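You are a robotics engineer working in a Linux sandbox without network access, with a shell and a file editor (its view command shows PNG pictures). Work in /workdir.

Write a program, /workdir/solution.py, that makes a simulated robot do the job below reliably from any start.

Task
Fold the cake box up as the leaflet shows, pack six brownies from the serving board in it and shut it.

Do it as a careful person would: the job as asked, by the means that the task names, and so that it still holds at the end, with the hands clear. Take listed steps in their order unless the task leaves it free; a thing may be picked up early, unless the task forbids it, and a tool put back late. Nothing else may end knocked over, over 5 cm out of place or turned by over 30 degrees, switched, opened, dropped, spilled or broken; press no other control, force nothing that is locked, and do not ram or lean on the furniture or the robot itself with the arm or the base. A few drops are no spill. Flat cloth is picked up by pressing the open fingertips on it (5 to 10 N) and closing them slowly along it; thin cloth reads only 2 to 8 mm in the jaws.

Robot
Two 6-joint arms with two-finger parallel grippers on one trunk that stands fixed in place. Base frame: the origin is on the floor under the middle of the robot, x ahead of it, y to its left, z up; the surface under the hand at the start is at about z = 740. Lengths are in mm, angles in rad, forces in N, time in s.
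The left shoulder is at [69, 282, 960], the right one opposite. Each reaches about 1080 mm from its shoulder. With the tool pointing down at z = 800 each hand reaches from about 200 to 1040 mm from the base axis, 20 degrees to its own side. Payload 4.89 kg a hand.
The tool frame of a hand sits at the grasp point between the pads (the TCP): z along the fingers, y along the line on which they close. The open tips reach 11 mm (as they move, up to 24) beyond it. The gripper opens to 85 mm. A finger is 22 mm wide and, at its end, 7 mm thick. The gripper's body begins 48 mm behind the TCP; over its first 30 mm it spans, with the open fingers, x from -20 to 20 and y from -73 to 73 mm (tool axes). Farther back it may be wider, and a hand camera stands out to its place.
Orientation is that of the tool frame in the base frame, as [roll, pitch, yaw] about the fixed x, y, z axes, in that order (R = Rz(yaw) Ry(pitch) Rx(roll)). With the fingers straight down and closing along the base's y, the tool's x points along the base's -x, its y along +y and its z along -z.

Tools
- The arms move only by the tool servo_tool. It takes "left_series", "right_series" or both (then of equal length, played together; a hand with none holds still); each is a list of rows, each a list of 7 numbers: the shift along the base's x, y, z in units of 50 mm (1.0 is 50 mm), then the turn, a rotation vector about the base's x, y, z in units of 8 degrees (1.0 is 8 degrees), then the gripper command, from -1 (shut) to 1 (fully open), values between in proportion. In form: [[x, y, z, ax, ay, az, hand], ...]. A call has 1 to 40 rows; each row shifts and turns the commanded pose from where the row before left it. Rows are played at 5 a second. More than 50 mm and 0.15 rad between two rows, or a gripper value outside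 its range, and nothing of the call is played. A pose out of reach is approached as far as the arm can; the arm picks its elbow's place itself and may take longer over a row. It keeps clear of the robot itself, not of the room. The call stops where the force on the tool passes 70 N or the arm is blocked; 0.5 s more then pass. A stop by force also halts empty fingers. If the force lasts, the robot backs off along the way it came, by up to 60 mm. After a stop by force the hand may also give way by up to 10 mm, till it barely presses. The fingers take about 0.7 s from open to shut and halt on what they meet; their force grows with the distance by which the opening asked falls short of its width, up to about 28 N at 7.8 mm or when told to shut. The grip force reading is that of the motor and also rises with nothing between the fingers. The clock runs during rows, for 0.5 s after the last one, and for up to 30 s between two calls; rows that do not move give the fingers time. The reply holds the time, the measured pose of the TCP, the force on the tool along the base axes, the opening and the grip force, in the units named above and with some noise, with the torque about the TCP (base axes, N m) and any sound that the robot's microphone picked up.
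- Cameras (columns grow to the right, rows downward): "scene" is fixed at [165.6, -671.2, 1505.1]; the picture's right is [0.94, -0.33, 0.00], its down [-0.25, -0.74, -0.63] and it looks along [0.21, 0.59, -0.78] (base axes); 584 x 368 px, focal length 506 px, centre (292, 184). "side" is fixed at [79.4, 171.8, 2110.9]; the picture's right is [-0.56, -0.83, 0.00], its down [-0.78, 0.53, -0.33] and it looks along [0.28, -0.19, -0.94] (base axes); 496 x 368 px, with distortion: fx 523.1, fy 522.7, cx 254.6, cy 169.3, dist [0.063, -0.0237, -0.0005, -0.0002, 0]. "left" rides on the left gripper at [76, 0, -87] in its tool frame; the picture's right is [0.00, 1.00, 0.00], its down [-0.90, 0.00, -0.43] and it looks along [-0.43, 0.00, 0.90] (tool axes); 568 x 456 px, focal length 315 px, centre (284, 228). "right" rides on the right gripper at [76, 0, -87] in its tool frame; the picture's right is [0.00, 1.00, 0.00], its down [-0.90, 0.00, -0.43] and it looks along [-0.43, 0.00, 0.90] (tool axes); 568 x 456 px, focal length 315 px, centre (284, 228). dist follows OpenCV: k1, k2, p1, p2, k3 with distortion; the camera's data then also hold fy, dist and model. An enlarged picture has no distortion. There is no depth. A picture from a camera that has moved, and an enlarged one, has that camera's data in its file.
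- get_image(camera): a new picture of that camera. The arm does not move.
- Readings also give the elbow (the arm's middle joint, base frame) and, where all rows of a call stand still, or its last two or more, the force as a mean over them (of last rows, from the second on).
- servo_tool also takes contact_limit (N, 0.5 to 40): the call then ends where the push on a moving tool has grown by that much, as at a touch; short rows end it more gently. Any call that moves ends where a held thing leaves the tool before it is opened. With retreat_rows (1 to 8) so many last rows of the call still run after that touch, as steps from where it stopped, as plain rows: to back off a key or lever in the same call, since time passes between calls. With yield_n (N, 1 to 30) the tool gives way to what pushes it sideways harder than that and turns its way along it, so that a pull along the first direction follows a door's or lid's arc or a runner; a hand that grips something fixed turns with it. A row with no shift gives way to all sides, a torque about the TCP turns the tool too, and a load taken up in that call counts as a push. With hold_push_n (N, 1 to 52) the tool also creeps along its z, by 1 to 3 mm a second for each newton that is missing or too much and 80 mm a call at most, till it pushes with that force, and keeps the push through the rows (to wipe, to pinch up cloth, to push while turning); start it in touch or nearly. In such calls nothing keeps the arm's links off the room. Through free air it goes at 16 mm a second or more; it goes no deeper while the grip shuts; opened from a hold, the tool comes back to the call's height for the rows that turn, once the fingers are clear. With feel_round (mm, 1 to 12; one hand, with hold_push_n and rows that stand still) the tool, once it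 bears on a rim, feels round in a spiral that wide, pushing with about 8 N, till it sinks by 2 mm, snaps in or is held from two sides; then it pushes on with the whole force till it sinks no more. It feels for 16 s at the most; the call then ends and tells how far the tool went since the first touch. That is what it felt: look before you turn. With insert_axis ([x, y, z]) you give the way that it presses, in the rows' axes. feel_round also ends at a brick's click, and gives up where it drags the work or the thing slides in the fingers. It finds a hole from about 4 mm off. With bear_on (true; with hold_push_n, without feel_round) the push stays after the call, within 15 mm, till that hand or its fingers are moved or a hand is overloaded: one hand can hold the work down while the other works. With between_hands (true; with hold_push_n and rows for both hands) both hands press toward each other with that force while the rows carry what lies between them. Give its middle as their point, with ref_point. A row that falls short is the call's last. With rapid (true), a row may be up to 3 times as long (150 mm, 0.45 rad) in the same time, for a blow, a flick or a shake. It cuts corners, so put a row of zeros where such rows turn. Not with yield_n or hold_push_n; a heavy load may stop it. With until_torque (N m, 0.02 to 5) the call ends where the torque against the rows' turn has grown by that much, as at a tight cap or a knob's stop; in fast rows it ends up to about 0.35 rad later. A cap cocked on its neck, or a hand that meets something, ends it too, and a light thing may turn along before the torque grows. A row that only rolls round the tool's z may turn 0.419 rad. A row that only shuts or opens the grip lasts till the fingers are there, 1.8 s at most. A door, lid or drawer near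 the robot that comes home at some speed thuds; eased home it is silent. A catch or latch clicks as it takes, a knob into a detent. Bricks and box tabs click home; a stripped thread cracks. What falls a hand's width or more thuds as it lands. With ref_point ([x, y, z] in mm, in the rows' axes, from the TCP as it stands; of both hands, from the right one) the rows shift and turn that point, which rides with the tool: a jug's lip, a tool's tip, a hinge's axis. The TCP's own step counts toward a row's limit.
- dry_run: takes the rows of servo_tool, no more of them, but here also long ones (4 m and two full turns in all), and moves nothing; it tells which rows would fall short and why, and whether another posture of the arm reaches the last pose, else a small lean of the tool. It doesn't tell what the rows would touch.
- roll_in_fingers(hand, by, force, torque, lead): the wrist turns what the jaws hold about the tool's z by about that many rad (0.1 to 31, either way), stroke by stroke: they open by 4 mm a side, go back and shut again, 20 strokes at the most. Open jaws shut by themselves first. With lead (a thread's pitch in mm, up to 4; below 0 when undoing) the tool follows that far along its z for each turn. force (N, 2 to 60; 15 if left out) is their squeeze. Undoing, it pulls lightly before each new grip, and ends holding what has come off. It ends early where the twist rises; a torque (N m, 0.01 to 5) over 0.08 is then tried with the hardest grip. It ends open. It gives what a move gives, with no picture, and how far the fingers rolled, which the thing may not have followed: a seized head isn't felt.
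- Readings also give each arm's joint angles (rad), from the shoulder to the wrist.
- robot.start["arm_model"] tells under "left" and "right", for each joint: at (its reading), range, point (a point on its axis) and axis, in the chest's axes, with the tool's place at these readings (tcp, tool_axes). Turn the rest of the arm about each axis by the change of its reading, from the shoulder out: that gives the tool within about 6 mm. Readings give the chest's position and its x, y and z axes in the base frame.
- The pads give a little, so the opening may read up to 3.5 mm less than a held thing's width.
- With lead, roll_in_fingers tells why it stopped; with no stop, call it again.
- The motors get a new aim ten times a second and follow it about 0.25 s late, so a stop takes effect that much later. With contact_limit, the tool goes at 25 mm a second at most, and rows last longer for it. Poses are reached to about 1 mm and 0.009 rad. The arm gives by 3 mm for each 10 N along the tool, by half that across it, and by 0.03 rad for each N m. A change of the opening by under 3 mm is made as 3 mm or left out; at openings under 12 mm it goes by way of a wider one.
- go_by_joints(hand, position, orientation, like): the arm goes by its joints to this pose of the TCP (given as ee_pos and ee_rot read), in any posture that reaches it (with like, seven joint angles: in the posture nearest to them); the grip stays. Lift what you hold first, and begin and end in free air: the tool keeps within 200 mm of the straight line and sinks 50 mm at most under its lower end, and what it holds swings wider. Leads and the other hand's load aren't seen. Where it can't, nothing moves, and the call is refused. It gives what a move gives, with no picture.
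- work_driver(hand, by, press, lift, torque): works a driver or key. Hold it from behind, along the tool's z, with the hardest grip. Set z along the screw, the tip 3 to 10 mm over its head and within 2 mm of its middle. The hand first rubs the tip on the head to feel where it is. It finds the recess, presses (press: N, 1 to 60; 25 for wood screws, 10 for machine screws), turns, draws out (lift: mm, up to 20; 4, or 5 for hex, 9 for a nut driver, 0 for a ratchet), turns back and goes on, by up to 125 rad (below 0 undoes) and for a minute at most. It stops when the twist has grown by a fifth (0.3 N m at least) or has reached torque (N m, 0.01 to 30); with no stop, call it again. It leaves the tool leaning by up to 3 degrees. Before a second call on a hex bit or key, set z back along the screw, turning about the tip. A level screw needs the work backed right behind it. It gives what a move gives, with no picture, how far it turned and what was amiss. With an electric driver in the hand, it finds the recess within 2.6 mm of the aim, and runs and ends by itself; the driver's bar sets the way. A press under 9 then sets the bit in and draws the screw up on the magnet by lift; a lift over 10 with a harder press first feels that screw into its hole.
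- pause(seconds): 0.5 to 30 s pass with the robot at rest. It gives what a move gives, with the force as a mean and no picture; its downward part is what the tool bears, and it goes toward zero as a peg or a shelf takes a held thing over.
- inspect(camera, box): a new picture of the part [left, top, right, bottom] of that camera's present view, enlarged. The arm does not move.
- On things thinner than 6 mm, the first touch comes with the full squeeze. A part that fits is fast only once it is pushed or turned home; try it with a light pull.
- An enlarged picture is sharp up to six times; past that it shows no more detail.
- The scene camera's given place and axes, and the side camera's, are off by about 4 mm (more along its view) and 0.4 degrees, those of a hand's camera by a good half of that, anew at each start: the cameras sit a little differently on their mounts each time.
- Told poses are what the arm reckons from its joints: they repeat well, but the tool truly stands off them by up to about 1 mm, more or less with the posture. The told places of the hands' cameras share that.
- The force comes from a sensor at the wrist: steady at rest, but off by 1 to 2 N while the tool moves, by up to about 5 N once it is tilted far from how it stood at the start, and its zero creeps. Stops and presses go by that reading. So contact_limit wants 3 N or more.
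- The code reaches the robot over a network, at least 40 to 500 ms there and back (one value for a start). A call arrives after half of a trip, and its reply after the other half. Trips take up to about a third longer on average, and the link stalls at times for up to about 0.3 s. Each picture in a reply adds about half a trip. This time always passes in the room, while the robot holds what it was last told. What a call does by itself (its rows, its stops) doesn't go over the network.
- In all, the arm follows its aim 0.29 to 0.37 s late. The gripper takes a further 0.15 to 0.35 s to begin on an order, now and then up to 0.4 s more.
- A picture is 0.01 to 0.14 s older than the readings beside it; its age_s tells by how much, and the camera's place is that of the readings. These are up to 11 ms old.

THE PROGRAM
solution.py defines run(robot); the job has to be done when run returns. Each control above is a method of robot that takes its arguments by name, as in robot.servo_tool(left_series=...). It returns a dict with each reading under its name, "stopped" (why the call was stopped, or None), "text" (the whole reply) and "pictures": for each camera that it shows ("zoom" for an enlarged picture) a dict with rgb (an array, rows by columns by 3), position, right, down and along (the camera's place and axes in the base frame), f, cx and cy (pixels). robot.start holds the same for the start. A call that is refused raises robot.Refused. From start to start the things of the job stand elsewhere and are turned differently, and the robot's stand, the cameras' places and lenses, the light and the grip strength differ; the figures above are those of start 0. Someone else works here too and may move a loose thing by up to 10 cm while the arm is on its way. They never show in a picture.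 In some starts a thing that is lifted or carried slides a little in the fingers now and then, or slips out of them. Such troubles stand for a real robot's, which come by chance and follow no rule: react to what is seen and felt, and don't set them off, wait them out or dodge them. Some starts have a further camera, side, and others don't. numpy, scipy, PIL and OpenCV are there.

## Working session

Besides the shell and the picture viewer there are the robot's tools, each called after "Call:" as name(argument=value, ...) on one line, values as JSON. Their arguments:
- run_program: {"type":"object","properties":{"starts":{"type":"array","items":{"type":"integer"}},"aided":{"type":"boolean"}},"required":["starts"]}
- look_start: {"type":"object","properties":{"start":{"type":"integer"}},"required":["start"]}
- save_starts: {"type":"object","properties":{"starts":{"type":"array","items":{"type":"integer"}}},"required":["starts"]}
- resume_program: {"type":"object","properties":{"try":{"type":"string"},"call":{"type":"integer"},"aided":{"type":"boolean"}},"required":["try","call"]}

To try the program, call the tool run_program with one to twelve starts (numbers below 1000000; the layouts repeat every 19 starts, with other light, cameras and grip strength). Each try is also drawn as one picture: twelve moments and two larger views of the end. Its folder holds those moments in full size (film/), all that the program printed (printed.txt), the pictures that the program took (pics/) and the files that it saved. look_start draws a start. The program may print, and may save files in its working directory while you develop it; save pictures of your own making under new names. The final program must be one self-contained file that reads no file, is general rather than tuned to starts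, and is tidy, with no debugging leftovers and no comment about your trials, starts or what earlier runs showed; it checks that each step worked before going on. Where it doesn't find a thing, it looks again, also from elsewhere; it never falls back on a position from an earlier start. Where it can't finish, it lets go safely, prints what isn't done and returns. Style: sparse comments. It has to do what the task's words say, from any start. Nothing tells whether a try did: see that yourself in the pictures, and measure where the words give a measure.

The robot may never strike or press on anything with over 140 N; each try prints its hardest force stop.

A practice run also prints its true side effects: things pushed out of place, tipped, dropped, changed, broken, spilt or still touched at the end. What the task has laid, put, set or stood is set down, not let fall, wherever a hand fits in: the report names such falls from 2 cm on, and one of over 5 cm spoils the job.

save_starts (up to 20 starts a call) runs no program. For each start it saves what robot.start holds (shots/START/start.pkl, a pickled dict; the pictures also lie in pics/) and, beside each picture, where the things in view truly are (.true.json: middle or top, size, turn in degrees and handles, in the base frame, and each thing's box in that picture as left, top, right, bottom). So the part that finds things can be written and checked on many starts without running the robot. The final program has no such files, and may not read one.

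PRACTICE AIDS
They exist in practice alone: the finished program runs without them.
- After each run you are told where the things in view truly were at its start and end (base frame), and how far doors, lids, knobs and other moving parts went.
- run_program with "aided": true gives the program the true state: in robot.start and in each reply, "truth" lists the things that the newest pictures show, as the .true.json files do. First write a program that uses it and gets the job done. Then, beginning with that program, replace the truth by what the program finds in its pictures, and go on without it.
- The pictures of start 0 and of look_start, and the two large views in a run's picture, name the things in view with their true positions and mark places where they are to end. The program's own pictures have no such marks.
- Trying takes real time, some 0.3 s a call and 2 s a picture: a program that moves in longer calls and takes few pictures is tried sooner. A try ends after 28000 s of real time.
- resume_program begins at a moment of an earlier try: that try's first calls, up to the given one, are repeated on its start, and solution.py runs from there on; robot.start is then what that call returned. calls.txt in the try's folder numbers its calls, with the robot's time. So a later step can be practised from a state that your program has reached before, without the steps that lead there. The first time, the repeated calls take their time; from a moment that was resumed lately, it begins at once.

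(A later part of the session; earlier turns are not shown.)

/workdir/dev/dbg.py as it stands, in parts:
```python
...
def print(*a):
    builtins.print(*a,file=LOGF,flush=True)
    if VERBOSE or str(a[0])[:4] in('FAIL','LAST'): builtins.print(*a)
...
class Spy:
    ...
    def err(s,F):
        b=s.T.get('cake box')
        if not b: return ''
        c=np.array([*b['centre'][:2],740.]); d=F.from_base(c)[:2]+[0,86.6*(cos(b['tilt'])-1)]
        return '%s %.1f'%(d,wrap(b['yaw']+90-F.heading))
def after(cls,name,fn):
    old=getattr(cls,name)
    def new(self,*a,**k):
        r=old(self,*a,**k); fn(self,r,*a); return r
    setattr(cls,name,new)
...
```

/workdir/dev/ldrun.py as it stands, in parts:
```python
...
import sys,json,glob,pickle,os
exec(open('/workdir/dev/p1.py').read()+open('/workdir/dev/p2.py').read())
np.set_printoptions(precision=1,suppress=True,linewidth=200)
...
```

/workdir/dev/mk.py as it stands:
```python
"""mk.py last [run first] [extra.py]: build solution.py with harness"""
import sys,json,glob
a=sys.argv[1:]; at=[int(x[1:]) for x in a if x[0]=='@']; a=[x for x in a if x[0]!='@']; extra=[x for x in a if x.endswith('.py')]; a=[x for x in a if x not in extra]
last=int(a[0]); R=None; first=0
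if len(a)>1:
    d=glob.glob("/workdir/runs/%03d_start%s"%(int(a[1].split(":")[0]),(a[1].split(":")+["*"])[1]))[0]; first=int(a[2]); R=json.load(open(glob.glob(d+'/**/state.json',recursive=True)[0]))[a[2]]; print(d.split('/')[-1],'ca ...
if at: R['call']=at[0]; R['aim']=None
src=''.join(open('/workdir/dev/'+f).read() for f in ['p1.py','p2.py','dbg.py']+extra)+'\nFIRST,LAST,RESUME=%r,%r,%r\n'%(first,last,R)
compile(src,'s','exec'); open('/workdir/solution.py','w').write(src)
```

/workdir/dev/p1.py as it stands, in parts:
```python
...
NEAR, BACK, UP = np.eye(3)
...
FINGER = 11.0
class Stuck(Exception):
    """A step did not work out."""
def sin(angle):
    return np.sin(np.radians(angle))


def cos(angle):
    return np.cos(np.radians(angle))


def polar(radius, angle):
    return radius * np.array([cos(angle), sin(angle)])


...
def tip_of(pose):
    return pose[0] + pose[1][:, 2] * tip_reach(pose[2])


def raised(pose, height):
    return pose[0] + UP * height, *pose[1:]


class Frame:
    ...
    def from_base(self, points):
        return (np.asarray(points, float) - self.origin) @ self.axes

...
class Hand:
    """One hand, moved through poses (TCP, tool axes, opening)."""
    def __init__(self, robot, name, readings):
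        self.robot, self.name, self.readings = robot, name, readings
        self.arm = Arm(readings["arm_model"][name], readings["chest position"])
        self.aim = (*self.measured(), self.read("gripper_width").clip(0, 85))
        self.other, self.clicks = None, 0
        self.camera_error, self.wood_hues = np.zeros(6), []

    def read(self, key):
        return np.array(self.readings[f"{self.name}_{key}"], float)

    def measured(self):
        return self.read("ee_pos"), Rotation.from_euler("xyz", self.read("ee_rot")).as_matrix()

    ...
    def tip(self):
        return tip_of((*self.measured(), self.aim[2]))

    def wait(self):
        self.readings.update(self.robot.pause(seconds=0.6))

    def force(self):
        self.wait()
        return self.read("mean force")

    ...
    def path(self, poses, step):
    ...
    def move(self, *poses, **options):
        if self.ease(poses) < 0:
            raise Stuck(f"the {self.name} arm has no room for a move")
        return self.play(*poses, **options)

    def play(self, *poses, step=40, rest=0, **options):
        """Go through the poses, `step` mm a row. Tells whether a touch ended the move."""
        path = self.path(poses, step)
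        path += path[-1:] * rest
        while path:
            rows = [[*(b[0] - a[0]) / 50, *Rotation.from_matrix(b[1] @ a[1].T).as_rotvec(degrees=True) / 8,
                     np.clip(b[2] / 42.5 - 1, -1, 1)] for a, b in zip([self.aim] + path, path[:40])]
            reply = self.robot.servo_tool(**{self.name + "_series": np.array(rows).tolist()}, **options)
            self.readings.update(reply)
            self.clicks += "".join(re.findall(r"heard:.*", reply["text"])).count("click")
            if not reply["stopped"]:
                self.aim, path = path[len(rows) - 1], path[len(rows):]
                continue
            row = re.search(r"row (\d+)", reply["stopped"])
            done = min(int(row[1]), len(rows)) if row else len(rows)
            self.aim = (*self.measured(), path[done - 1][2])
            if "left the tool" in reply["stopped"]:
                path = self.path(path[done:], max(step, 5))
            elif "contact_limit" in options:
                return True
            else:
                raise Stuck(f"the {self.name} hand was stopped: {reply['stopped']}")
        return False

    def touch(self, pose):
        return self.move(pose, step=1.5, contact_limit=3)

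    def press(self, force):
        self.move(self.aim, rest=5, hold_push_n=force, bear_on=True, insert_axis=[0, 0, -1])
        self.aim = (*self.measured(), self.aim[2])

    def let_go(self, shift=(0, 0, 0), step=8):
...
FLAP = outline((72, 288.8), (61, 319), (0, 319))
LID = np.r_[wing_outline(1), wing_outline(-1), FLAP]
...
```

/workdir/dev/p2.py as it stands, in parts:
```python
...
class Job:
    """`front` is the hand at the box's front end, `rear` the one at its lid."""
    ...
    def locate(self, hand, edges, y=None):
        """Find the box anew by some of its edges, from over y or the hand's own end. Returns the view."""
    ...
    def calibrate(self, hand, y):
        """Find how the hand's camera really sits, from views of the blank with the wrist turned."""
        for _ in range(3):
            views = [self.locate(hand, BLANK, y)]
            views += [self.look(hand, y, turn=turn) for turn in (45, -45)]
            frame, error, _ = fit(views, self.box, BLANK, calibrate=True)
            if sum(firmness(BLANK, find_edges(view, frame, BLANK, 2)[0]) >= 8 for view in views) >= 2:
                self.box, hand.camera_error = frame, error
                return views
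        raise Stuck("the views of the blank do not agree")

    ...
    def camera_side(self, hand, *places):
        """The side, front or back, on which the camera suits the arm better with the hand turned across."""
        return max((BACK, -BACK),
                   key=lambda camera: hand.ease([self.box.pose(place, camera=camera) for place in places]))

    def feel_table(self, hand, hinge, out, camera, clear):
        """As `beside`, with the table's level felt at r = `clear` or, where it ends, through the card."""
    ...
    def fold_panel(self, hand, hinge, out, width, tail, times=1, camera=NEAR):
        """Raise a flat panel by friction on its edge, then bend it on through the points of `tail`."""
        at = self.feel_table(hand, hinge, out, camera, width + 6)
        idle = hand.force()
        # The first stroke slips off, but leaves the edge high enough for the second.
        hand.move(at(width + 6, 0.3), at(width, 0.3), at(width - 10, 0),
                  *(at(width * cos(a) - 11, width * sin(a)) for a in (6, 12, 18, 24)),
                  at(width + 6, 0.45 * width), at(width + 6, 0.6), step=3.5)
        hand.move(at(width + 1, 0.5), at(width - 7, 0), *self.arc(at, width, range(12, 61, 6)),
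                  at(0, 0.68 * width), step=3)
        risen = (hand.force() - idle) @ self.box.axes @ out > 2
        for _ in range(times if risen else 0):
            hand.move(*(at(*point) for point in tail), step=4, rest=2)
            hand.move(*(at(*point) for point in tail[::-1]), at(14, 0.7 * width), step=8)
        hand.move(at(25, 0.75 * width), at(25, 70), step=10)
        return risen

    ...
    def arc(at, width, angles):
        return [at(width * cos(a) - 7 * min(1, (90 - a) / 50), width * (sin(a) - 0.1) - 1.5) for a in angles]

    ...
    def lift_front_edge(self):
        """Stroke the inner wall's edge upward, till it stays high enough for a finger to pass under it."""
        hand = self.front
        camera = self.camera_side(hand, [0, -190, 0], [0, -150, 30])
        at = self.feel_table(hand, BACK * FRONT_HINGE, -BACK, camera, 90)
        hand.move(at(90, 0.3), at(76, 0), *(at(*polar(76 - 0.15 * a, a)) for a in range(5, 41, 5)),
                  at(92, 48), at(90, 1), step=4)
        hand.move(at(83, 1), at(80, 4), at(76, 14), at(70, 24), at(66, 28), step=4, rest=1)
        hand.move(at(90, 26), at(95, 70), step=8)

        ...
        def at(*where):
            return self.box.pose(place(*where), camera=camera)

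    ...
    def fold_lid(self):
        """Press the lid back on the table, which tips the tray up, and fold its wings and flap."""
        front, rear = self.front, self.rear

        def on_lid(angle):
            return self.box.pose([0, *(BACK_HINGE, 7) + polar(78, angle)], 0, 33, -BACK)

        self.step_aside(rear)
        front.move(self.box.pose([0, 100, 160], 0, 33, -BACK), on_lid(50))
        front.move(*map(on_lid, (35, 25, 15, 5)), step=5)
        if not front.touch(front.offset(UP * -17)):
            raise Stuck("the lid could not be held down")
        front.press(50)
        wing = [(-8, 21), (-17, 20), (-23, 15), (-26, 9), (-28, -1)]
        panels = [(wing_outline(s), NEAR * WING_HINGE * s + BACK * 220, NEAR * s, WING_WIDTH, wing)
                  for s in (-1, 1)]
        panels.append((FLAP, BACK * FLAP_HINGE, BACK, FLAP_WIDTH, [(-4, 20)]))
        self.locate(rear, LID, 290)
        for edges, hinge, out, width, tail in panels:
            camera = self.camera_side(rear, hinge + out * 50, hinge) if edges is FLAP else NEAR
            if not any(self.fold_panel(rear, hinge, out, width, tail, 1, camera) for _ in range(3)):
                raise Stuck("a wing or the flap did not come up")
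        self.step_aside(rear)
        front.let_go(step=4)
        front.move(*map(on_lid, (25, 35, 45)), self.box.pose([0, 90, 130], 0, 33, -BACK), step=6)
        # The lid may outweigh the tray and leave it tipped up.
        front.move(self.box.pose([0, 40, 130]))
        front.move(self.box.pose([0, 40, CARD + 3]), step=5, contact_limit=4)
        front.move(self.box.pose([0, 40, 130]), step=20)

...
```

```bash
cd /workdir; python - <<'E'
def sub(f,a,b):
    s=open(f).read(); assert s.count(a)==1,(a,s.count(a)); open(f,'w').write(s.replace(a,b))
p1,p2='dev/p1.py','dev/p2.py'
sub(p1,"self.other, self.clicks = None, 0","self.other, self.clicks, self.push = None, 0, 0")
sub(p1,'''            raise Stuck(f"the {self.name} arm has no room for a move")
''','''            raise Stuck(f"the {self.name} arm has no room for a move")
        self.other.keep_pressing()
''')
sub(p1,'''        path = self.path(poses, step)
        path += path[-1:] * rest
''','''        path, self.push = self.path(poses, step), options.get("hold_push_n", 0)
        path += path[-1:] * rest
''')
sub(p1,'''        return self.move(pose, step=1.5, contact_limit=3)

    def press(self, force):
        self.move(self.aim, rest=5, hold_push_n=force, bear_on=True, insert_axis=[0, 0, -1])
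        self.aim = (*self.measured(), self.aim[2])
''','''        touched = self.move(pose, step=1.5, contact_limit=3)
        self.wait()
        self.aim = (*self.measured(), self.aim[2])
        return touched

    def press(self, force):
        self.play(self.aim, rest=5, hold_push_n=force, bear_on=True, insert_axis=[0, 0, -1])
        self.aim = (*self.measured(), self.aim[2])

    def keep_pressing(self):
        """A press can lapse while the other hand works."""
        if self.push and self.read("contact_force")[2] < self.push / 2:
            self.press(self.push)
''')
sub(p2,'''        # The first stroke slips off, but leaves the edge high enough for the second.
        hand.move(at(width + 6, 0.3), at(width, 0.3), at(width - 10, 0),
''','''        # The first stroke bears on the table to start low. It slips off, but leaves the edge raised.
        hand.move(at(width + 6, 0.3), at(width + 2, 0), at(width - 10, -3),
''')
sub(p2,'''        hand.move(at(90, 0.3), at(76, 0), *(at(*polar(76 - 0.15 * a, a)) for a in range(5, 41, 5)),
                  at(92, 48), at(90, 1), step=4)
''','''        hand.move(at(90, 0), at(76, -3), *(at(*polar(76 - 0.15 * a, a)) for a in range(5, 41, 5)),
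                  at(92, 48), at(90, 1), step=4)
''')
sub(p2,'''        self.locate(rear, LID, 290)
        for edges, hinge, out, width, tail in panels:
            camera = self.camera_side(rear, hinge + out * 50, hinge) if edges is FLAP else NEAR
            if not any(self.fold_panel(rear, hinge, out, width, tail, 1, camera) for _ in range(3)):
                raise Stuck("a wing or the flap did not come up")
''','''        self.locate(rear, LID, 290)
        for done, (edges, hinge, out, width, tail) in enumerate(panels):
            camera = self.camera_side(rear, hinge + out * 50, hinge) if edges is FLAP else NEAR
            for _ in range(4):
                if self.fold_panel(rear, hinge, out, width, tail, 1, camera):
                    break
                self.locate(rear, np.vstack([panel[0] for panel in panels[done:]]), 290)
            else:
                raise Stuck("a wing or the flap did not come up")
''')
E
cat > dev/e_s4.py <<'E'

def _p(*a): builtins.print(*a,end='; ')
_kp=Hand.keep_pressing
def _kp2(h):
    if h.push and h.read('contact_force')[2]<h.push/2: _p('LAPSE',h.robot.n,h.read('contact_force'))
    _kp(h)
Hand.keep_pressing=_kp2
after(Job,'fold_panel',lambda j,r,*a:_p('panel',j.robot.n,r))
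def _ang(j,cams):
    spy=j.robot; spy.T={}
    for c in cams:
        try: spy.get_image(camera=c)
        except spy.Refused: pass
    return spy.T
def _lf(j,r,*a):
    T=_ang(j,['scene',j.rear.name,j.front.name]); _p('lift',[T.get('cake box '+n,{}).get('now') for n in ('front wall','wall top','inner wall')])
after(Job,'lift_front_edge',_lf)
after(Job,'seat_tabs',lambda j,r,*a:_p('seat',j.front.clicks))
E
python dev/mk.py 1 e_s4.py
```

```text
(no output)
```

Call:
run_program(starts=[343,346,349,5033,5039,5042], aided=true)

```text
start 343: the program ran to its end; ended at 289 s after 99 calls; force stops 0; side effects: none; picture: runs/204_start343/film.png
truly, at the start (base frame, mm): cake box middle [567.0, 21.0, 742.0], turned -50.0 degrees; brownie middle [810.0, 8.0, 759.0], turned -135.0 degrees; cake box inside top [569.0, 22.0, 743.0], turned -50.0 degrees; brownie middle [623.0, -212.0, 759.0], turned -129.0 degrees; brownie middle [854.0, 64.0, 759.0], turned -128.0 degrees; brownie middle [713.0, -99.0, 759.0], turned -126.0 degrees; brownie middle [765.0, -49.0, 759.0], turned -130.0 degrees; brownie middle [668.0, -156.0, 759.0], turned -133.0 degrees; leaflet middle [820.0, -332.0, 873.0], turned -131.0 degrees; cake box left back ear middle [584.0, 166.0, 742.0], turned to 0.0 degrees (shut 90.0, open 0.0); cake box left side middle [503.0, 99.0, 742.0], turned to -0.0 degrees (shut 90.0, open 0.0); cake box back wall middle [649.0, 89.0, 742.0], turned to -0.1 degrees (shut 90.0, open 0.0); cake box left lid wing middle [670.0, 225.0, 741.0], turned to 0.0 degrees (shut 90.0, open 0.0); cake box left front ear middle [420.0, 30.0, 742.0], turned to -0.0 degrees (shut 90.0, open 0.0); cake box lid middle [727.0, 153.0, 741.0], turned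 to 0.1 degrees (shut 90.0, open 0.0); cake box front wall middle [485.0, -47.0, 742.0], turned to -0.0 degrees (shut 90.0, open 0.0)
truly, at the end (base frame, mm): cake box middle [591.0, 53.0, 741.0], turned -42.0 degrees; brownie middle [810.0, 8.0, 759.0], turned -135.0 degrees; cake box inside top [592.0, 54.0, 743.0], turned -42.0 degrees; brownie middle [623.0, -212.0, 759.0], turned -129.0 degrees; brownie middle [854.0, 64.0, 759.0], turned -128.0 degrees; brownie middle [713.0, -99.0, 759.0], turned -126.0 degrees; brownie middle [765.0, -49.0, 759.0], turned -130.0 degrees; brownie middle [668.0, -156.0, 759.0], turned -133.0 degrees; cake box left side middle [529.0, 108.0, 761.0], turned to 87.5 degrees (shut 90.0, open 0.0); cake box left back ear middle [593.0, 191.0, 760.0], turned to -18.7 degrees (shut 90.0, open 0.0); cake box back wall middle [662.0, 133.0, 742.0], turned to 0.1 degrees (shut 90.0, open 0.0); cake box right side middle [652.0, 0.0, 761.0], turned to 92.0 degrees (shut 90.0, open 0.0); cake box right back ear middle [729.0, 67.0, 761.0], turned to -35.9 degrees (shut 90.0, open 0.0); cake box left front ear middle [453.0, 34.0, 761.0], turned to -18.7 degrees (shut 90.0, open 0.0); cake box front wall middle [521.0, -26.0, 742.0], turned to 0.2 degrees (shut 90.0, open 0.0); cake box lid middle [729.0, 208.0, 742.0], turned to -0.1 degrees (shut 90.0, open 0.0)
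truly, parts that move: cake box left back ear turns from 90 (shut) to 0 (open) degrees: 0 at the start, -38.3 to 0.2 on the way, -18.7 at the end; cake box left side turns from 90 (shut) to 0 (open) degrees: -0 at the start, -0 to 149.3 on the way, 87.5 at the end; cake box back wall turns from 90 (shut) to 0 (open) degrees: -0.1 at the start, -0.2 to 0.5 on the way, 0.1 at the end; cake box left lid wing turns from 90 (shut) to 0 (open) degrees: 0 at the start, 0 to 0 on the way, 0 at the end; cake box left front ear turns from 90 (shut) to 0 (open) degrees: -0 at the start, -38.4 to -0 on the way, -18.7 at the end; cake box lid turns from 90 (shut) to 0 (open) degrees: 0.1 at the start, -0.4 to 0.1 on the way, -0.1 at the end; cake box front wall turns from 90 (shut) to 0 (open) degrees: -0 at the start, -0 to 0.2 on the way, 0.2 at the end; cake box right front ear turns from 90 (shut) to 0 (open) degrees: -0 at the start, -67.9 to 0.1 on the way, -35.9 at the end
panel 38 False; panel 57 True; panel 96 True; LAST 1 folding the sides call 99 t288 Lbe=-19 Lfe=-19 Ls=88 Rbe=-36 Rs=92

start 346: the program ran to its end; ended at 223 s after 88 calls; force stops 0; side effects: none; picture: runs/204_start346/film.png
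truly, at the start (base frame, mm): cake box middle [506.0, -78.0, 741.0], turned 174.0 degrees; brownie middle [724.0, 91.0, 759.0], turned -87.0 degrees; cake box inside top [506.0, -79.0, 743.0], turned 174.0 degrees; brownie middle [760.0, -195.0, 759.0], turned -81.0 degrees; brownie middle [735.0, 20.0, 759.0], turned -82.0 degrees; brownie middle [713.0, 162.0, 759.0], turned -80.0 degrees; brownie middle [738.0, -52.0, 759.0], turned -78.0 degrees; brownie middle [749.0, -124.0, 759.0], turned -85.0 degrees; cake box inner wall middle [521.0, 73.0, 741.0], turned to 0.0 degrees (shut 90.0, open 0.0); cake box wall top middle [519.0, 51.0, 741.0], turned to 0.0 degrees (shut 90.0, open 0.0); cake box front wall middle [517.0, 28.0, 741.0], turned to -0.0 degrees (shut 90.0, open 0.0); cake box left front ear middle [617.0, 19.0, 741.0], turned to 0.0 degrees (shut 90.0, open 0.0); cake box right front ear middle [416.0, 39.0, 741.0], turned to 0.0 degrees (shut 90.0, open 0.0); cake box left lid wing middle [577.0, -295.0, 741.0], turned to 0.0 degrees (shut 90.0, open 0.0); cake box lid middle [486.0, -284.0, 741.0], turned to 0.0 degrees (shut 90.0, open 0.0); cake box left back ear middle [596.0, -192.0, 741.0], turned to 0.0 degrees (shut 90.0, open 0.0)
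truly, at the end (base frame, mm): cake box middle [541.0, -29.0, 741.0], turned -171.0 degrees; brownie middle [724.0, 91.0, 759.0], turned -87.0 degrees; cake box inside top [542.0, -31.0, 743.0], turned -171.0 degrees; brownie middle [760.0, -195.0, 759.0], turned -81.0 degrees; brownie middle [735.0, 20.0, 759.0], turned -82.0 degrees; brownie middle [713.0, 162.0, 759.0], turned -80.0 degrees; brownie middle [738.0, -52.0, 759.0], turned -78.0 degrees; brownie middle [749.0, -124.0, 759.0], turned -85.0 degrees; cake box right side middle [459.0, -42.0, 761.0], turned to 85.5 degrees (shut 90.0, open 0.0); cake box right back ear middle [470.0, -146.0, 760.0], turned to -13.1 degrees (shut 90.0, open 0.0); cake box back wall middle [557.0, -134.0, 742.0], turned to 0.2 degrees (shut 90.0, open 0.0); cake box left side middle [623.0, -17.0, 761.0], turned to 87.3 degrees (shut 90.0, open 0.0); cake box left back ear middle [646.0, -119.0, 760.0], turned to -19.9 degrees (shut 90.0, open 0.0); cake box right front ear middle [438.0, 63.0, 760.0], turned to -13.1 degrees (shut 90.0, open 0.0); cake box front wall middle [526.0, 76.0, 742.0], turned to 0.1 degrees (shut 90.0, open 0.0); cake box lid middle [573.0, -234.0, 742.0], turned to -0.3 degrees (shut 90.0, open 0.0)
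truly, parts that move: cake box inner wall turns from 90 (shut) to 0 (open) degrees: 0 at the start, 0 to 0 on the way, -0 at the end; cake box wall top turns from 90 (shut) to 0 (open) degrees: 0 at the start, 0 to 0 on the way, -0 at the end; cake box front wall turns from 90 (shut) to 0 (open) degrees: -0 at the start, -0 to 0.1 on the way, 0.1 at the end; cake box left front ear turns from 90 (shut) to 0 (open) degrees: 0 at the start, -40 to 0.1 on the way, -19.7 at the end; cake box right front ear turns from 90 (shut) to 0 (open) degrees: 0 at the start, -29.7 to 0 on the way, -13.1 at the end; cake box left lid wing turns from 90 (shut) to 0 (open) degrees: 0 at the start, 0 to 0.1 on the way, 0.1 at the end; cake box lid turns from 90 (shut) to 0 (open) degrees: 0 at the start, -0.4 to 0.1 on the way, -0.3 at the end; cake box left back ear turns from 90 (shut) to 0 (open) degrees: 0 at the start, -40 to 0.8 on the way, -19.9 at the end
panel 46 True; panel 85 True; LAST 1 folding the sides call 88 t223 Lbe=-20 Ls=87 Rbe=-13 Rfe=-13 Rs=86

start 349: the program ran to its end; ended at 244 s after 99 calls; force stops 0; side effects: none; picture: runs/204_start349/film.png
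truly, at the start (base frame, mm): cake box middle [604.0, 63.0, 742.0], turned -51.0 degrees; brownie middle [644.0, -217.0, 759.0], turned -133.0 degrees; cake box inside top [606.0, 64.0, 743.0], turned -51.0 degrees; brownie middle [599.0, -274.0, 759.0], turned -129.0 degrees; brownie middle [740.0, -110.0, 759.0], turned -130.0 degrees; brownie middle [830.0, 3.0, 759.0], turned -128.0 degrees; brownie middle [785.0, -54.0, 759.0], turned -135.0 degrees; brownie middle [689.0, -161.0, 759.0], turned -126.0 degrees; cake box left side middle [540.0, 141.0, 742.0], turned to -0.0 degrees (shut 90.0, open 0.0); cake box left front ear middle [457.0, 73.0, 742.0], turned to -0.0 degrees (shut 90.0, open 0.0); cake box left back ear middle [622.0, 208.0, 742.0], turned to 0.0 degrees (shut 90.0, open 0.0); cake box front wall middle [522.0, -4.0, 742.0], turned to -0.0 degrees (shut 90.0, open 0.0); cake box back wall middle [687.0, 130.0, 742.0], turned to -0.1 degrees (shut 90.0, open 0.0); cake box wall top middle [504.0, -19.0, 742.0], turned to 0.0 degrees (shut 90.0, open 0.0); cake box inner wall middle [487.0, -33.0, 742.0], turned to 0.0 degrees (shut 90.0, open 0.0); cake box right side middle [668.0, -15.0, 742.0], turned to -0.0 degrees (shut 90.0, open 0.0)
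truly, at the end (base frame, mm): cake box middle [567.0, -8.0, 741.0], turned -41.0 degrees; brownie middle [644.0, -217.0, 759.0], turned -133.0 degrees; cake box inside top [568.0, -7.0, 743.0], turned -41.0 degrees; brownie middle [599.0, -274.0, 759.0], turned -129.0 degrees; brownie middle [740.0, -110.0, 759.0], turned -130.0 degrees; brownie middle [830.0, 3.0, 759.0], turned -128.0 degrees; brownie middle [785.0, -54.0, 759.0], turned -135.0 degrees; brownie middle [689.0, -161.0, 759.0], turned -126.0 degrees; cake box left side middle [505.0, 46.0, 761.0], turned to 85.7 degrees (shut 90.0, open 0.0); cake box left back ear middle [570.0, 129.0, 760.0], turned to -13.5 degrees (shut 90.0, open 0.0); cake box back wall middle [637.0, 72.0, 742.0], turned to 0.1 degrees (shut 90.0, open 0.0); cake box right side middle [628.0, -62.0, 761.0], turned to 89.9 degrees (shut 90.0, open 0.0); cake box left front ear middle [430.0, -30.0, 760.0], turned to -13.5 degrees (shut 90.0, open 0.0); cake box right back ear middle [705.0, 7.0, 761.0], turned to -32.5 degrees (shut 90.0, open 0.0); cake box front wall middle [497.0, -88.0, 742.0], turned to 0.1 degrees (shut 90.0, open 0.0); cake box wall top middle [482.0, -106.0, 742.0], turned to -0.0 degrees (shut 90.0, open 0.0)
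truly, parts that move: cake box left side turns from 90 (shut) to 0 (open) degrees: -0 at the start, -0 to 147.4 on the way, 85.7 at the end; cake box left front ear turns from 90 (shut) to 0 (open) degrees: -0 at the start, -30.9 to -0 on the way, -13.5 at the end; cake box left back ear turns from 90 (shut) to 0 (open) degrees: 0 at the start, -30.8 to 0.1 on the way, -13.5 at the end; cake box front wall turns from 90 (shut) to 0 (open) degrees: -0 at the start, -0 to 0.1 on the way, 0.1 at the end; cake box back wall turns from 90 (shut) to 0 (open) degrees: -0.1 at the start, -0.2 to 0.5 on the way, 0.1 at the end; cake box wall top turns from 90 (shut) to 0 (open) degrees: 0 at the start, 0 to 0 on the way, -0 at the end; cake box inner wall turns from 90 (shut) to 0 (open) degrees: 0 at the start, 0 to 0 on the way, -0 at the end; cake box right side turns from 90 (shut) to 0 (open) degrees: -0 at the start, -0 to 156.6 on the way, 89.9 at the end
panel 38 False; panel 57 True; panel 96 True; LAST 1 folding the sides call 99 t244 Lbe=-14 Lfe=-14 Ls=86 Rbe=-32 Rs=90

start 5033: the program ran to its end; ended at 219 s after 88 calls; force stops 0; side effects: none; picture: runs/204_start5033/film.png
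truly, at the start (base frame, mm): cake box middle [638.0, 193.0, 741.0], turned 146.0 degrees; brownie middle [771.0, 7.0, 759.0], turned -136.0 degrees; cake box inside top [637.0, 192.0, 743.0], turned 146.0 degrees; brownie middle [626.0, -152.0, 759.0], turned -134.0 degrees; brownie middle [818.0, 62.0, 759.0], turned -129.0 degrees; brownie middle [725.0, -48.0, 759.0], turned -131.0 degrees; brownie middle [672.0, -97.0, 759.0], turned -127.0 degrees; brownie middle [579.0, -207.0, 759.0], turned -130.0 degrees; cake box lid flap middle [467.0, -58.0, 741.0], turned to 0.0 degrees (shut 90.0, open 0.0); cake box right front ear middle [615.0, 339.0, 741.0], turned to 0.0 degrees (shut 90.0, open 0.0); cake box right side middle [554.0, 250.0, 741.0], turned to 0.0 degrees (shut 90.0, open 0.0); cake box left lid wing middle [596.0, -32.0, 741.0], turned to 0.0 degrees (shut 90.0, open 0.0); serving board middle [700.0, -74.0, 744.0], turned -132.0 degrees; cake box front wall middle [698.0, 281.0, 741.0], turned to -0.0 degrees (shut 90.0, open 0.0); cake box wall top middle [711.0, 300.0, 741.0], turned to 0.0 degrees (shut 90.0, open 0.0); cake box inner wall middle [723.0, 319.0, 741.0], turned to 0.0 degrees (shut 90.0, open 0.0)
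truly, at the end (base frame, mm): cake box middle [626.0, 142.0, 741.0], turned 139.0 degrees; brownie middle [771.0, 7.0, 759.0], turned -136.0 degrees; cake box inside top [625.0, 141.0, 743.0], turned 139.0 degrees; brownie middle [626.0, -152.0, 759.0], turned -134.0 degrees; brownie middle [818.0, 62.0, 759.0], turned -129.0 degrees; brownie middle [725.0, -48.0, 759.0], turned -131.0 degrees; brownie middle [672.0, -97.0, 759.0], turned -127.0 degrees; brownie middle [579.0, -207.0, 759.0], turned -130.0 degrees; cake box right side middle [563.0, 196.0, 761.0], turned to 85.8 degrees (shut 90.0, open 0.0); cake box right back ear middle [490.0, 122.0, 760.0], turned to -16.0 degrees (shut 90.0, open 0.0); cake box back wall middle [556.0, 62.0, 742.0], turned to 0.0 degrees (shut 90.0, open 0.0); cake box left side middle [688.0, 87.0, 761.0], turned to 86.1 degrees (shut 90.0, open 0.0); cake box left back ear middle [623.0, 5.0, 760.0], turned to -14.2 degrees (shut 90.0, open 0.0); cake box right front ear middle [629.0, 281.0, 760.0], turned to -16.0 degrees (shut 90.0, open 0.0); cake box front wall middle [696.0, 222.0, 742.0], turned to 0.2 degrees (shut 90.0, open 0.0); cake box lid middle [489.0, -14.0, 742.0], turned to -0.0 degrees (shut 90.0, open 0.0)
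truly, parts that move: cake box lid flap turns from 90 (shut) to 0 (open) degrees: 0 at the start, 0 to 0 on the way, 0 at the end; cake box right front ear turns from 90 (shut) to 0 (open) degrees: 0 at the start, -34.5 to 0 on the way, -16 at the end; cake box right side turns from 90 (shut) to 0 (open) degrees: 0 at the start, 0 to 148.4 on the way, 85.8 at the end; cake box left lid wing turns from 90 (shut) to 0 (open) degrees: 0 at the start, 0 to 0.1 on the way, 0.1 at the end; cake box front wall turns from 90 (shut) to 0 (open) degrees: -0 at the start, -0 to 0.2 on the way, 0.2 at the end; cake box wall top turns from 90 (shut) to 0 (open) degrees: 0 at the start, 0 to 0 on the way, -0 at the end; cake box inner wall turns from 90 (shut) to 0 (open) degrees: 0 at the start, 0 to 0 on the way, -0 at the end; cake box lid turns from 90 (shut) to 0 (open) degrees: 0 at the start, -0.4 to 0.2 on the way, -0 at the end
panel 46 True; panel 85 True; LAST 1 folding the sides call 88 t219 Lbe=-14 Ls=86 Rbe=-16 Rfe=-16 Rs=86

start 5039: the program ran to its end; ended at 220 s after 88 calls; force stops 0; side effects: none; picture: runs/204_start5039/film.png
truly, at the start (base frame, mm): cake box middle [506.0, -77.0, 741.0], turned 174.0 degrees; brownie middle [724.0, 91.0, 759.0], turned -87.0 degrees; cake box inside top [506.0, -79.0, 743.0], turned 174.0 degrees; brownie middle [760.0, -194.0, 759.0], turned -81.0 degrees; brownie middle [735.0, 20.0, 759.0], turned -82.0 degrees; brownie middle [713.0, 163.0, 759.0], turned -80.0 degrees; brownie middle [738.0, -52.0, 759.0], turned -78.0 degrees; brownie middle [749.0, -123.0, 759.0], turned -85.0 degrees; cake box left lid wing middle [577.0, -295.0, 741.0], turned to 0.0 degrees (shut 90.0, open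 0.0); cake box lid middle [486.0, -284.0, 741.0], turned to 0.0 degrees (shut 90.0, open 0.0); cake box lid flap middle [476.0, -380.0, 741.0], turned to 0.0 degrees (shut 90.0, open 0.0); cake box inner wall middle [521.0, 74.0, 741.0], turned to 0.0 degrees (shut 90.0, open 0.0); cake box left front ear middle [617.0, 20.0, 741.0], turned to 0.0 degrees (shut 90.0, open 0.0); cake box left back ear middle [596.0, -192.0, 741.0], turned to 0.0 degrees (shut 90.0, open 0.0); cake box wall top middle [519.0, 51.0, 741.0], turned to 0.0 degrees (shut 90.0, open 0.0); cake box front wall middle [517.0, 28.0, 741.0], turned to -0.0 degrees (shut 90.0, open 0.0)
truly, at the end (base frame, mm): cake box middle [541.0, -32.0, 741.0], turned -172.0 degrees; brownie middle [724.0, 91.0, 759.0], turned -87.0 degrees; cake box inside top [541.0, -33.0, 743.0], turned -172.0 degrees; brownie middle [760.0, -194.0, 759.0], turned -81.0 degrees; brownie middle [735.0, 20.0, 759.0], turned -82.0 degrees; brownie middle [713.0, 163.0, 759.0], turned -80.0 degrees; brownie middle [738.0, -52.0, 759.0], turned -78.0 degrees; brownie middle [749.0, -123.0, 759.0], turned -85.0 degrees; cake box right side middle [458.0, -44.0, 761.0], turned to 85.2 degrees (shut 90.0, open 0.0); cake box right back ear middle [469.0, -148.0, 760.0], turned to -12.5 degrees (shut 90.0, open 0.0); cake box back wall middle [556.0, -137.0, 742.0], turned to 0.3 degrees (shut 90.0, open 0.0); cake box left side middle [623.0, -20.0, 761.0], turned to 86.1 degrees (shut 90.0, open 0.0); cake box left back ear middle [643.0, -123.0, 760.0], turned to -13.9 degrees (shut 90.0, open 0.0); cake box right front ear middle [438.0, 62.0, 760.0], turned to -12.5 degrees (shut 90.0, open 0.0); cake box front wall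 middle [526.0, 73.0, 742.0], turned to 0.1 degrees (shut 90.0, open 0.0); cake box lid middle [570.0, -237.0, 742.0], turned to -0.3 degrees (shut 90.0, open 0.0)
truly, parts that move: cake box left lid wing turns from 90 (shut) to 0 (open) degrees: 0 at the start, 0 to 0 on the way, 0 at the end; cake box lid turns from 90 (shut) to 0 (open) degrees: 0 at the start, -0.4 to 0.1 on the way, -0.3 at the end; cake box lid flap turns from 90 (shut) to 0 (open) degrees: 0 at the start, 0 to 0 on the way, -0 at the end; cake box inner wall turns from 90 (shut) to 0 (open) degrees: 0 at the start, 0 to 0 on the way, -0 at the end; cake box left front ear turns from 90 (shut) to 0 (open) degrees: 0 at the start, -30.9 to 0.1 on the way, -13.9 at the end; cake box left back ear turns from 90 (shut) to 0 (open) degrees: 0 at the start, -30.9 to 0.8 on the way, -13.9 at the end; cake box wall top turns from 90 (shut) to 0 (open) degrees: 0 at the start, 0 to 0 on the way, -0 at the end; cake box front wall turns from 90 (shut) to 0 (open) degrees: -0 at the start, -0 to 0.1 on the way, 0.1 at the end
panel 46 True; panel 85 True; LAST 1 folding the sides call 88 t220 Lbe=-14 Ls=86 Rbe=-12 Rfe=-12 Rs=85

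start 5042: the program ran to its end; ended at 238 s after 88 calls; force stops 0; side effects: none; picture: runs/204_start5042/film.png
truly, at the start (base frame, mm): cake box middle [604.0, 63.0, 742.0], turned -51.0 degrees; brownie middle [644.0, -217.0, 759.0], turned -133.0 degrees; cake box inside top [606.0, 64.0, 743.0], turned -51.0 degrees; brownie middle [599.0, -274.0, 759.0], turned -129.0 degrees; brownie middle [740.0, -110.0, 759.0], turned -130.0 degrees; brownie middle [830.0, 3.0, 759.0], turned -128.0 degrees; brownie middle [785.0, -54.0, 759.0], turned -135.0 degrees; brownie middle [689.0, -161.0, 759.0], turned -126.0 degrees; leaflet middle [821.0, -295.0, 873.0], turned -137.0 degrees; cake box left back ear middle [622.0, 208.0, 742.0], turned to 0.0 degrees (shut 90.0, open 0.0); cake box left lid wing middle [709.0, 267.0, 741.0], turned to 0.0 degrees (shut 90.0, open 0.0); cake box left side middle [540.0, 141.0, 742.0], turned to -0.0 degrees (shut 90.0, open 0.0); cake box back wall middle [687.0, 130.0, 742.0], turned to -0.1 degrees (shut 90.0, open 0.0); cake box lid middle [765.0, 194.0, 741.0], turned to 0.1 degrees (shut 90.0, open 0.0); serving board middle [716.0, -137.0, 744.0], turned -131.0 degrees; cake box right front ear middle [585.0, -83.0, 742.0], turned to -0.0 degrees (shut 90.0, open 0.0)
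truly, at the end (base frame, mm): cake box middle [568.0, -9.0, 741.0], turned -41.0 degrees; brownie middle [644.0, -217.0, 759.0], turned -133.0 degrees; cake box inside top [569.0, -8.0, 743.0], turned -41.0 degrees; brownie middle [599.0, -274.0, 759.0], turned -129.0 degrees; brownie middle [740.0, -110.0, 759.0], turned -130.0 degrees; brownie middle [830.0, 3.0, 759.0], turned -128.0 degrees; brownie middle [785.0, -54.0, 759.0], turned -135.0 degrees; brownie middle [689.0, -161.0, 759.0], turned -126.0 degrees; cake box left side middle [505.0, 45.0, 761.0], turned to 85.7 degrees (shut 90.0, open 0.0); cake box left back ear middle [570.0, 127.0, 760.0], turned to -12.2 degrees (shut 90.0, open 0.0); cake box back wall middle [637.0, 71.0, 742.0], turned to 0.1 degrees (shut 90.0, open 0.0); cake box right side middle [629.0, -63.0, 761.0], turned to 91.4 degrees (shut 90.0, open 0.0); cake box right back ear middle [705.0, 6.0, 761.0], turned to -34.8 degrees (shut 90.0, open 0.0); cake box left front ear middle [431.0, -32.0, 760.0], turned to -12.3 degrees (shut 90.0, open 0.0); cake box front wall middle [498.0, -90.0, 742.0], turned to 0.1 degrees (shut 90.0, open 0.0); cake box lid middle [704.0, 147.0, 742.0], turned to -0.1 degrees (shut 90.0, open 0.0)
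truly, parts that move: cake box left back ear turns from 90 (shut) to 0 (open) degrees: 0 at the start, -28.1 to 0.1 on the way, -12.2 at the end; cake box left lid wing turns from 90 (shut) to 0 (open) degrees: 0 at the start, 0 to 0 on the way, 0 at the end; cake box left side turns from 90 (shut) to 0 (open) degrees: -0 at the start, -0 to 146.7 on the way, 85.7 at the end; cake box back wall turns from 90 (shut) to 0 (open) degrees: -0.1 at the start, -0.2 to 0.5 on the way, 0.1 at the end; cake box lid turns from 90 (shut) to 0 (open) degrees: 0.1 at the start, -0.4 to 0.1 on the way, -0.1 at the end; cake box right front ear turns from 90 (shut) to 0 (open) degrees: -0 at the start, -68.3 to 0.1 on the way, -34.8 at the end; cake box left front ear turns from 90 (shut) to 0 (open) degrees: -0 at the start, -28.1 to -0 on the way, -12.3 at the end; cake box inner wall turns from 90 (shut) to 0 (open) degrees: 0 at the start, 0 to 0 on the way, -0 at the end
panel 46 True; panel 85 True; LAST 1 folding the sides call 88 t238 Lbe=-12 Lfe=-12 Ls=86 Rbe=-35 Rs=91
```

```bash
cd /workdir; cat > dev/e_s5.py <<'E'

def _fp(self, hand, hinge, out, width, tail, times=1, camera=NEAR):
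    spy=self.robot
    at = self.feel_table(hand, hinge, out, camera, width + 6)
    idle = hand.force(); lev=self.box.from_base(tip_of(at(0,0)))[2]
    def log(tag):
        f=hand.read('mean force')-idle; t=self.box.from_base(hand.tip()); spy.T={}
        for c in ('scene','side',hand.name,hand.other.name):
            with suppress(spy.Refused): spy.get_image(camera=c)
            if 'cake box left side' in spy.T and 'cake box' in spy.T: break
        builtins.print(tag,'r %.1f z %.1f'%((t-hinge)@out-FINGER,t[2]-lev),'F %.0f %.0f'%(f@self.box.axes@out,f[2]),spy.T.get('cake box left side',{}).get('now'),spy.err(self.box))
    builtins.print(hand.name,'level %.1f'%lev,spy.n)
    for tag,poses in [('in',[at(width + 6, 0.3), at(width + 2, 0), at(width - 10, -3)])]+[(a,[at(width * cos(a) - 11, width * sin(a))]) for a in (6,12,18,24)]+[('out',[at(width + 6, 0.45 * width), at(width + 6, 0.6)]),('in2',[at(width + 1, 0.5), at(width - 7, 0)])]+[(a,self.arc(at,width,[a-6,a])) for a in (18,30,42)]:
        hand.move(*poses,step=3.5,rest=2); log(tag)
    raise Stuck('end')
Job.fold_panel=_fp
E
python dev/mk.py 1 204:343 1 e_s5.py
```

```text
204_start343 call 21
```

Call:
resume_program(try="204_start343", call=21, aided=true)

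```text
start 343: the program ran to its end; ended at 114 s after 34 calls; force stops 0; side effects: brownie box is still touched; picture: runs/205_start343/film.png
truly, at the start (base frame, mm): cake box middle [567.0, 21.0, 742.0], turned -50.0 degrees; brownie middle [810.0, 8.0, 759.0], turned -135.0 degrees; cake box inside top [569.0, 22.0, 743.0], turned -50.0 degrees; brownie middle [623.0, -212.0, 759.0], turned -129.0 degrees; brownie middle [854.0, 64.0, 759.0], turned -128.0 degrees; brownie middle [713.0, -99.0, 759.0], turned -126.0 degrees; brownie middle [765.0, -49.0, 759.0], turned -130.0 degrees; brownie middle [668.0, -156.0, 759.0], turned -133.0 degrees; leaflet middle [820.0, -332.0, 873.0], turned -131.0 degrees; cake box left back ear middle [584.0, 166.0, 742.0], turned to 0.0 degrees (shut 90.0, open 0.0); cake box left side middle [503.0, 99.0, 742.0], turned to -0.0 degrees (shut 90.0, open 0.0); cake box back wall middle [649.0, 89.0, 742.0], turned to -0.1 degrees (shut 90.0, open 0.0); cake box left lid wing middle [670.0, 225.0, 741.0], turned to 0.0 degrees (shut 90.0, open 0.0); cake box left front ear middle [420.0, 30.0, 742.0], turned to -0.0 degrees (shut 90.0, open 0.0); cake box lid middle [727.0, 153.0, 741.0], turned to 0.1 degrees (shut 90.0, open 0.0); cake box front wall middle [485.0, -47.0, 742.0], turned to -0.0 degrees (shut 90.0, open 0.0)
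truly, at the end (base frame, mm): cake box middle [571.0, 18.0, 741.0], turned -50.0 degrees; brownie middle [810.0, 8.0, 759.0], turned -135.0 degrees; cake box inside top [572.0, 19.0, 743.0], turned -50.0 degrees; brownie middle [623.0, -212.0, 759.0], turned -129.0 degrees; brownie middle [854.0, 64.0, 759.0], turned -128.0 degrees; brownie middle [713.0, -99.0, 759.0], turned -126.0 degrees; brownie middle [765.0, -49.0, 759.0], turned -130.0 degrees; brownie middle [668.0, -156.0, 759.0], turned -133.0 degrees; cake box left side middle [505.0, 95.0, 742.0], turned to 1.8 degrees (shut 90.0, open 0.0); cake box right side middle [636.0, -59.0, 742.0], turned to 0.3 degrees (shut 90.0, open 0.0); cake box back wall middle [652.0, 87.0, 741.0], turned to 0.3 degrees (shut 90.0, open 0.0); cake box right back ear middle [717.0, 10.0, 742.0], turned to 0.5 degrees (shut 90.0, open 0.0); cake box left front ear middle [424.0, 25.0, 742.0], turned to 0.0 degrees (shut 90.0, open 0.0); cake box left back ear middle [586.0, 163.0, 742.0], turned to 0.2 degrees (shut 90.0, open 0.0); serving board middle [740.0, -75.0, 744.0], turned -131.0 degrees; cake box front wall middle [490.0, -51.0, 742.0], turned to 0.0 degrees (shut 90.0, open 0.0)
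truly, parts that move: cake box left back ear turns from 90 (shut) to 0 (open) degrees: 0 at the start, 0 to 0.2 on the way, 0.2 at the end; cake box left side turns from 90 (shut) to 0 (open) degrees: -0 at the start, -0 to 10.3 on the way, 1.8 at the end; cake box back wall turns from 90 (shut) to 0 (open) degrees: -0.1 at the start, -0.1 to 0.3 on the way, 0.3 at the end; cake box left lid wing turns from 90 (shut) to 0 (open) degrees: 0 at the start, 0 to 0 on the way, 0 at the end; cake box left front ear turns from 90 (shut) to 0 (open) degrees: -0 at the start, -0 to -0 on the way, 0 at the end; cake box lid turns from 90 (shut) to 0 (open) degrees: 0.1 at the start, 0.1 to 0.1 on the way, 0.1 at the end; cake box front wall turns from 90 (shut) to 0 (open) degrees: -0 at the start, -0 to -0 on the way, 0 at the end; cake box right front ear turns from 90 (shut) to 0 (open) degrees: -0 at the start, -0 to -0 on the way, 0 at the end
right level 0.5 35
in r 35.9 z 0.0 F 17 7 0.0 [-2.8  0.2] 0.5
6 r 34.0 z 3.3 F 16 -2 4.8 [-5.  -0.3] 0.5
12 r 32.8 z 7.0 F 15 -3 10.3 [-5.7  0.5] 0.5
18 r 26.2 z 11.9 F 6 -1 0.1 [-5.7  0.5] 0.5
24 r 25.2 z 16.3 F 0 -1 0.1 [-5.7  0.5] 0.5
out r 44.9 z 0.7 F -0 -0 0.1 [-5.7  0.5] 0.5
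in2 r 33.5 z -0.0 F 3 1 0.1 [-5.7  0.5] 0.5
18 r 30.0 z 6.1 F 2 -1 1.9 [-5.7  0.5] 0.5
30 r 26.9 z 14.2 F 0 -0 1.9 [-5.7  0.5] 0.5
42 r 22.4 z 20.5 F 1 -0 1.8 [-5.7  0.5] 0.5
FAIL Stuck('end') call 55 Ls=2 [('fold_sides', 889), ('fold_side', 832), ('_fp', 1426)]
```

```bash
cd /workdir; python - <<'E'
def sub(f,a,b):
    s=open(f).read(); assert s.count(a)==1,(a,s.count(a)); open(f,'w').write(s.replace(a,b))
sub('dev/p2.py','''        for _ in range(3):
            risen = self.fold_panel(''','''        for _ in range(4):
            risen = self.fold_panel(''')
sub('dev/p2.py','''        for _ in range(3):
            self.lift_front_edge()''','''        for _ in range(4):
            self.lift_front_edge()''')
E
python dev/mk.py 8 e_s4.py
```

```text
(no output)
```

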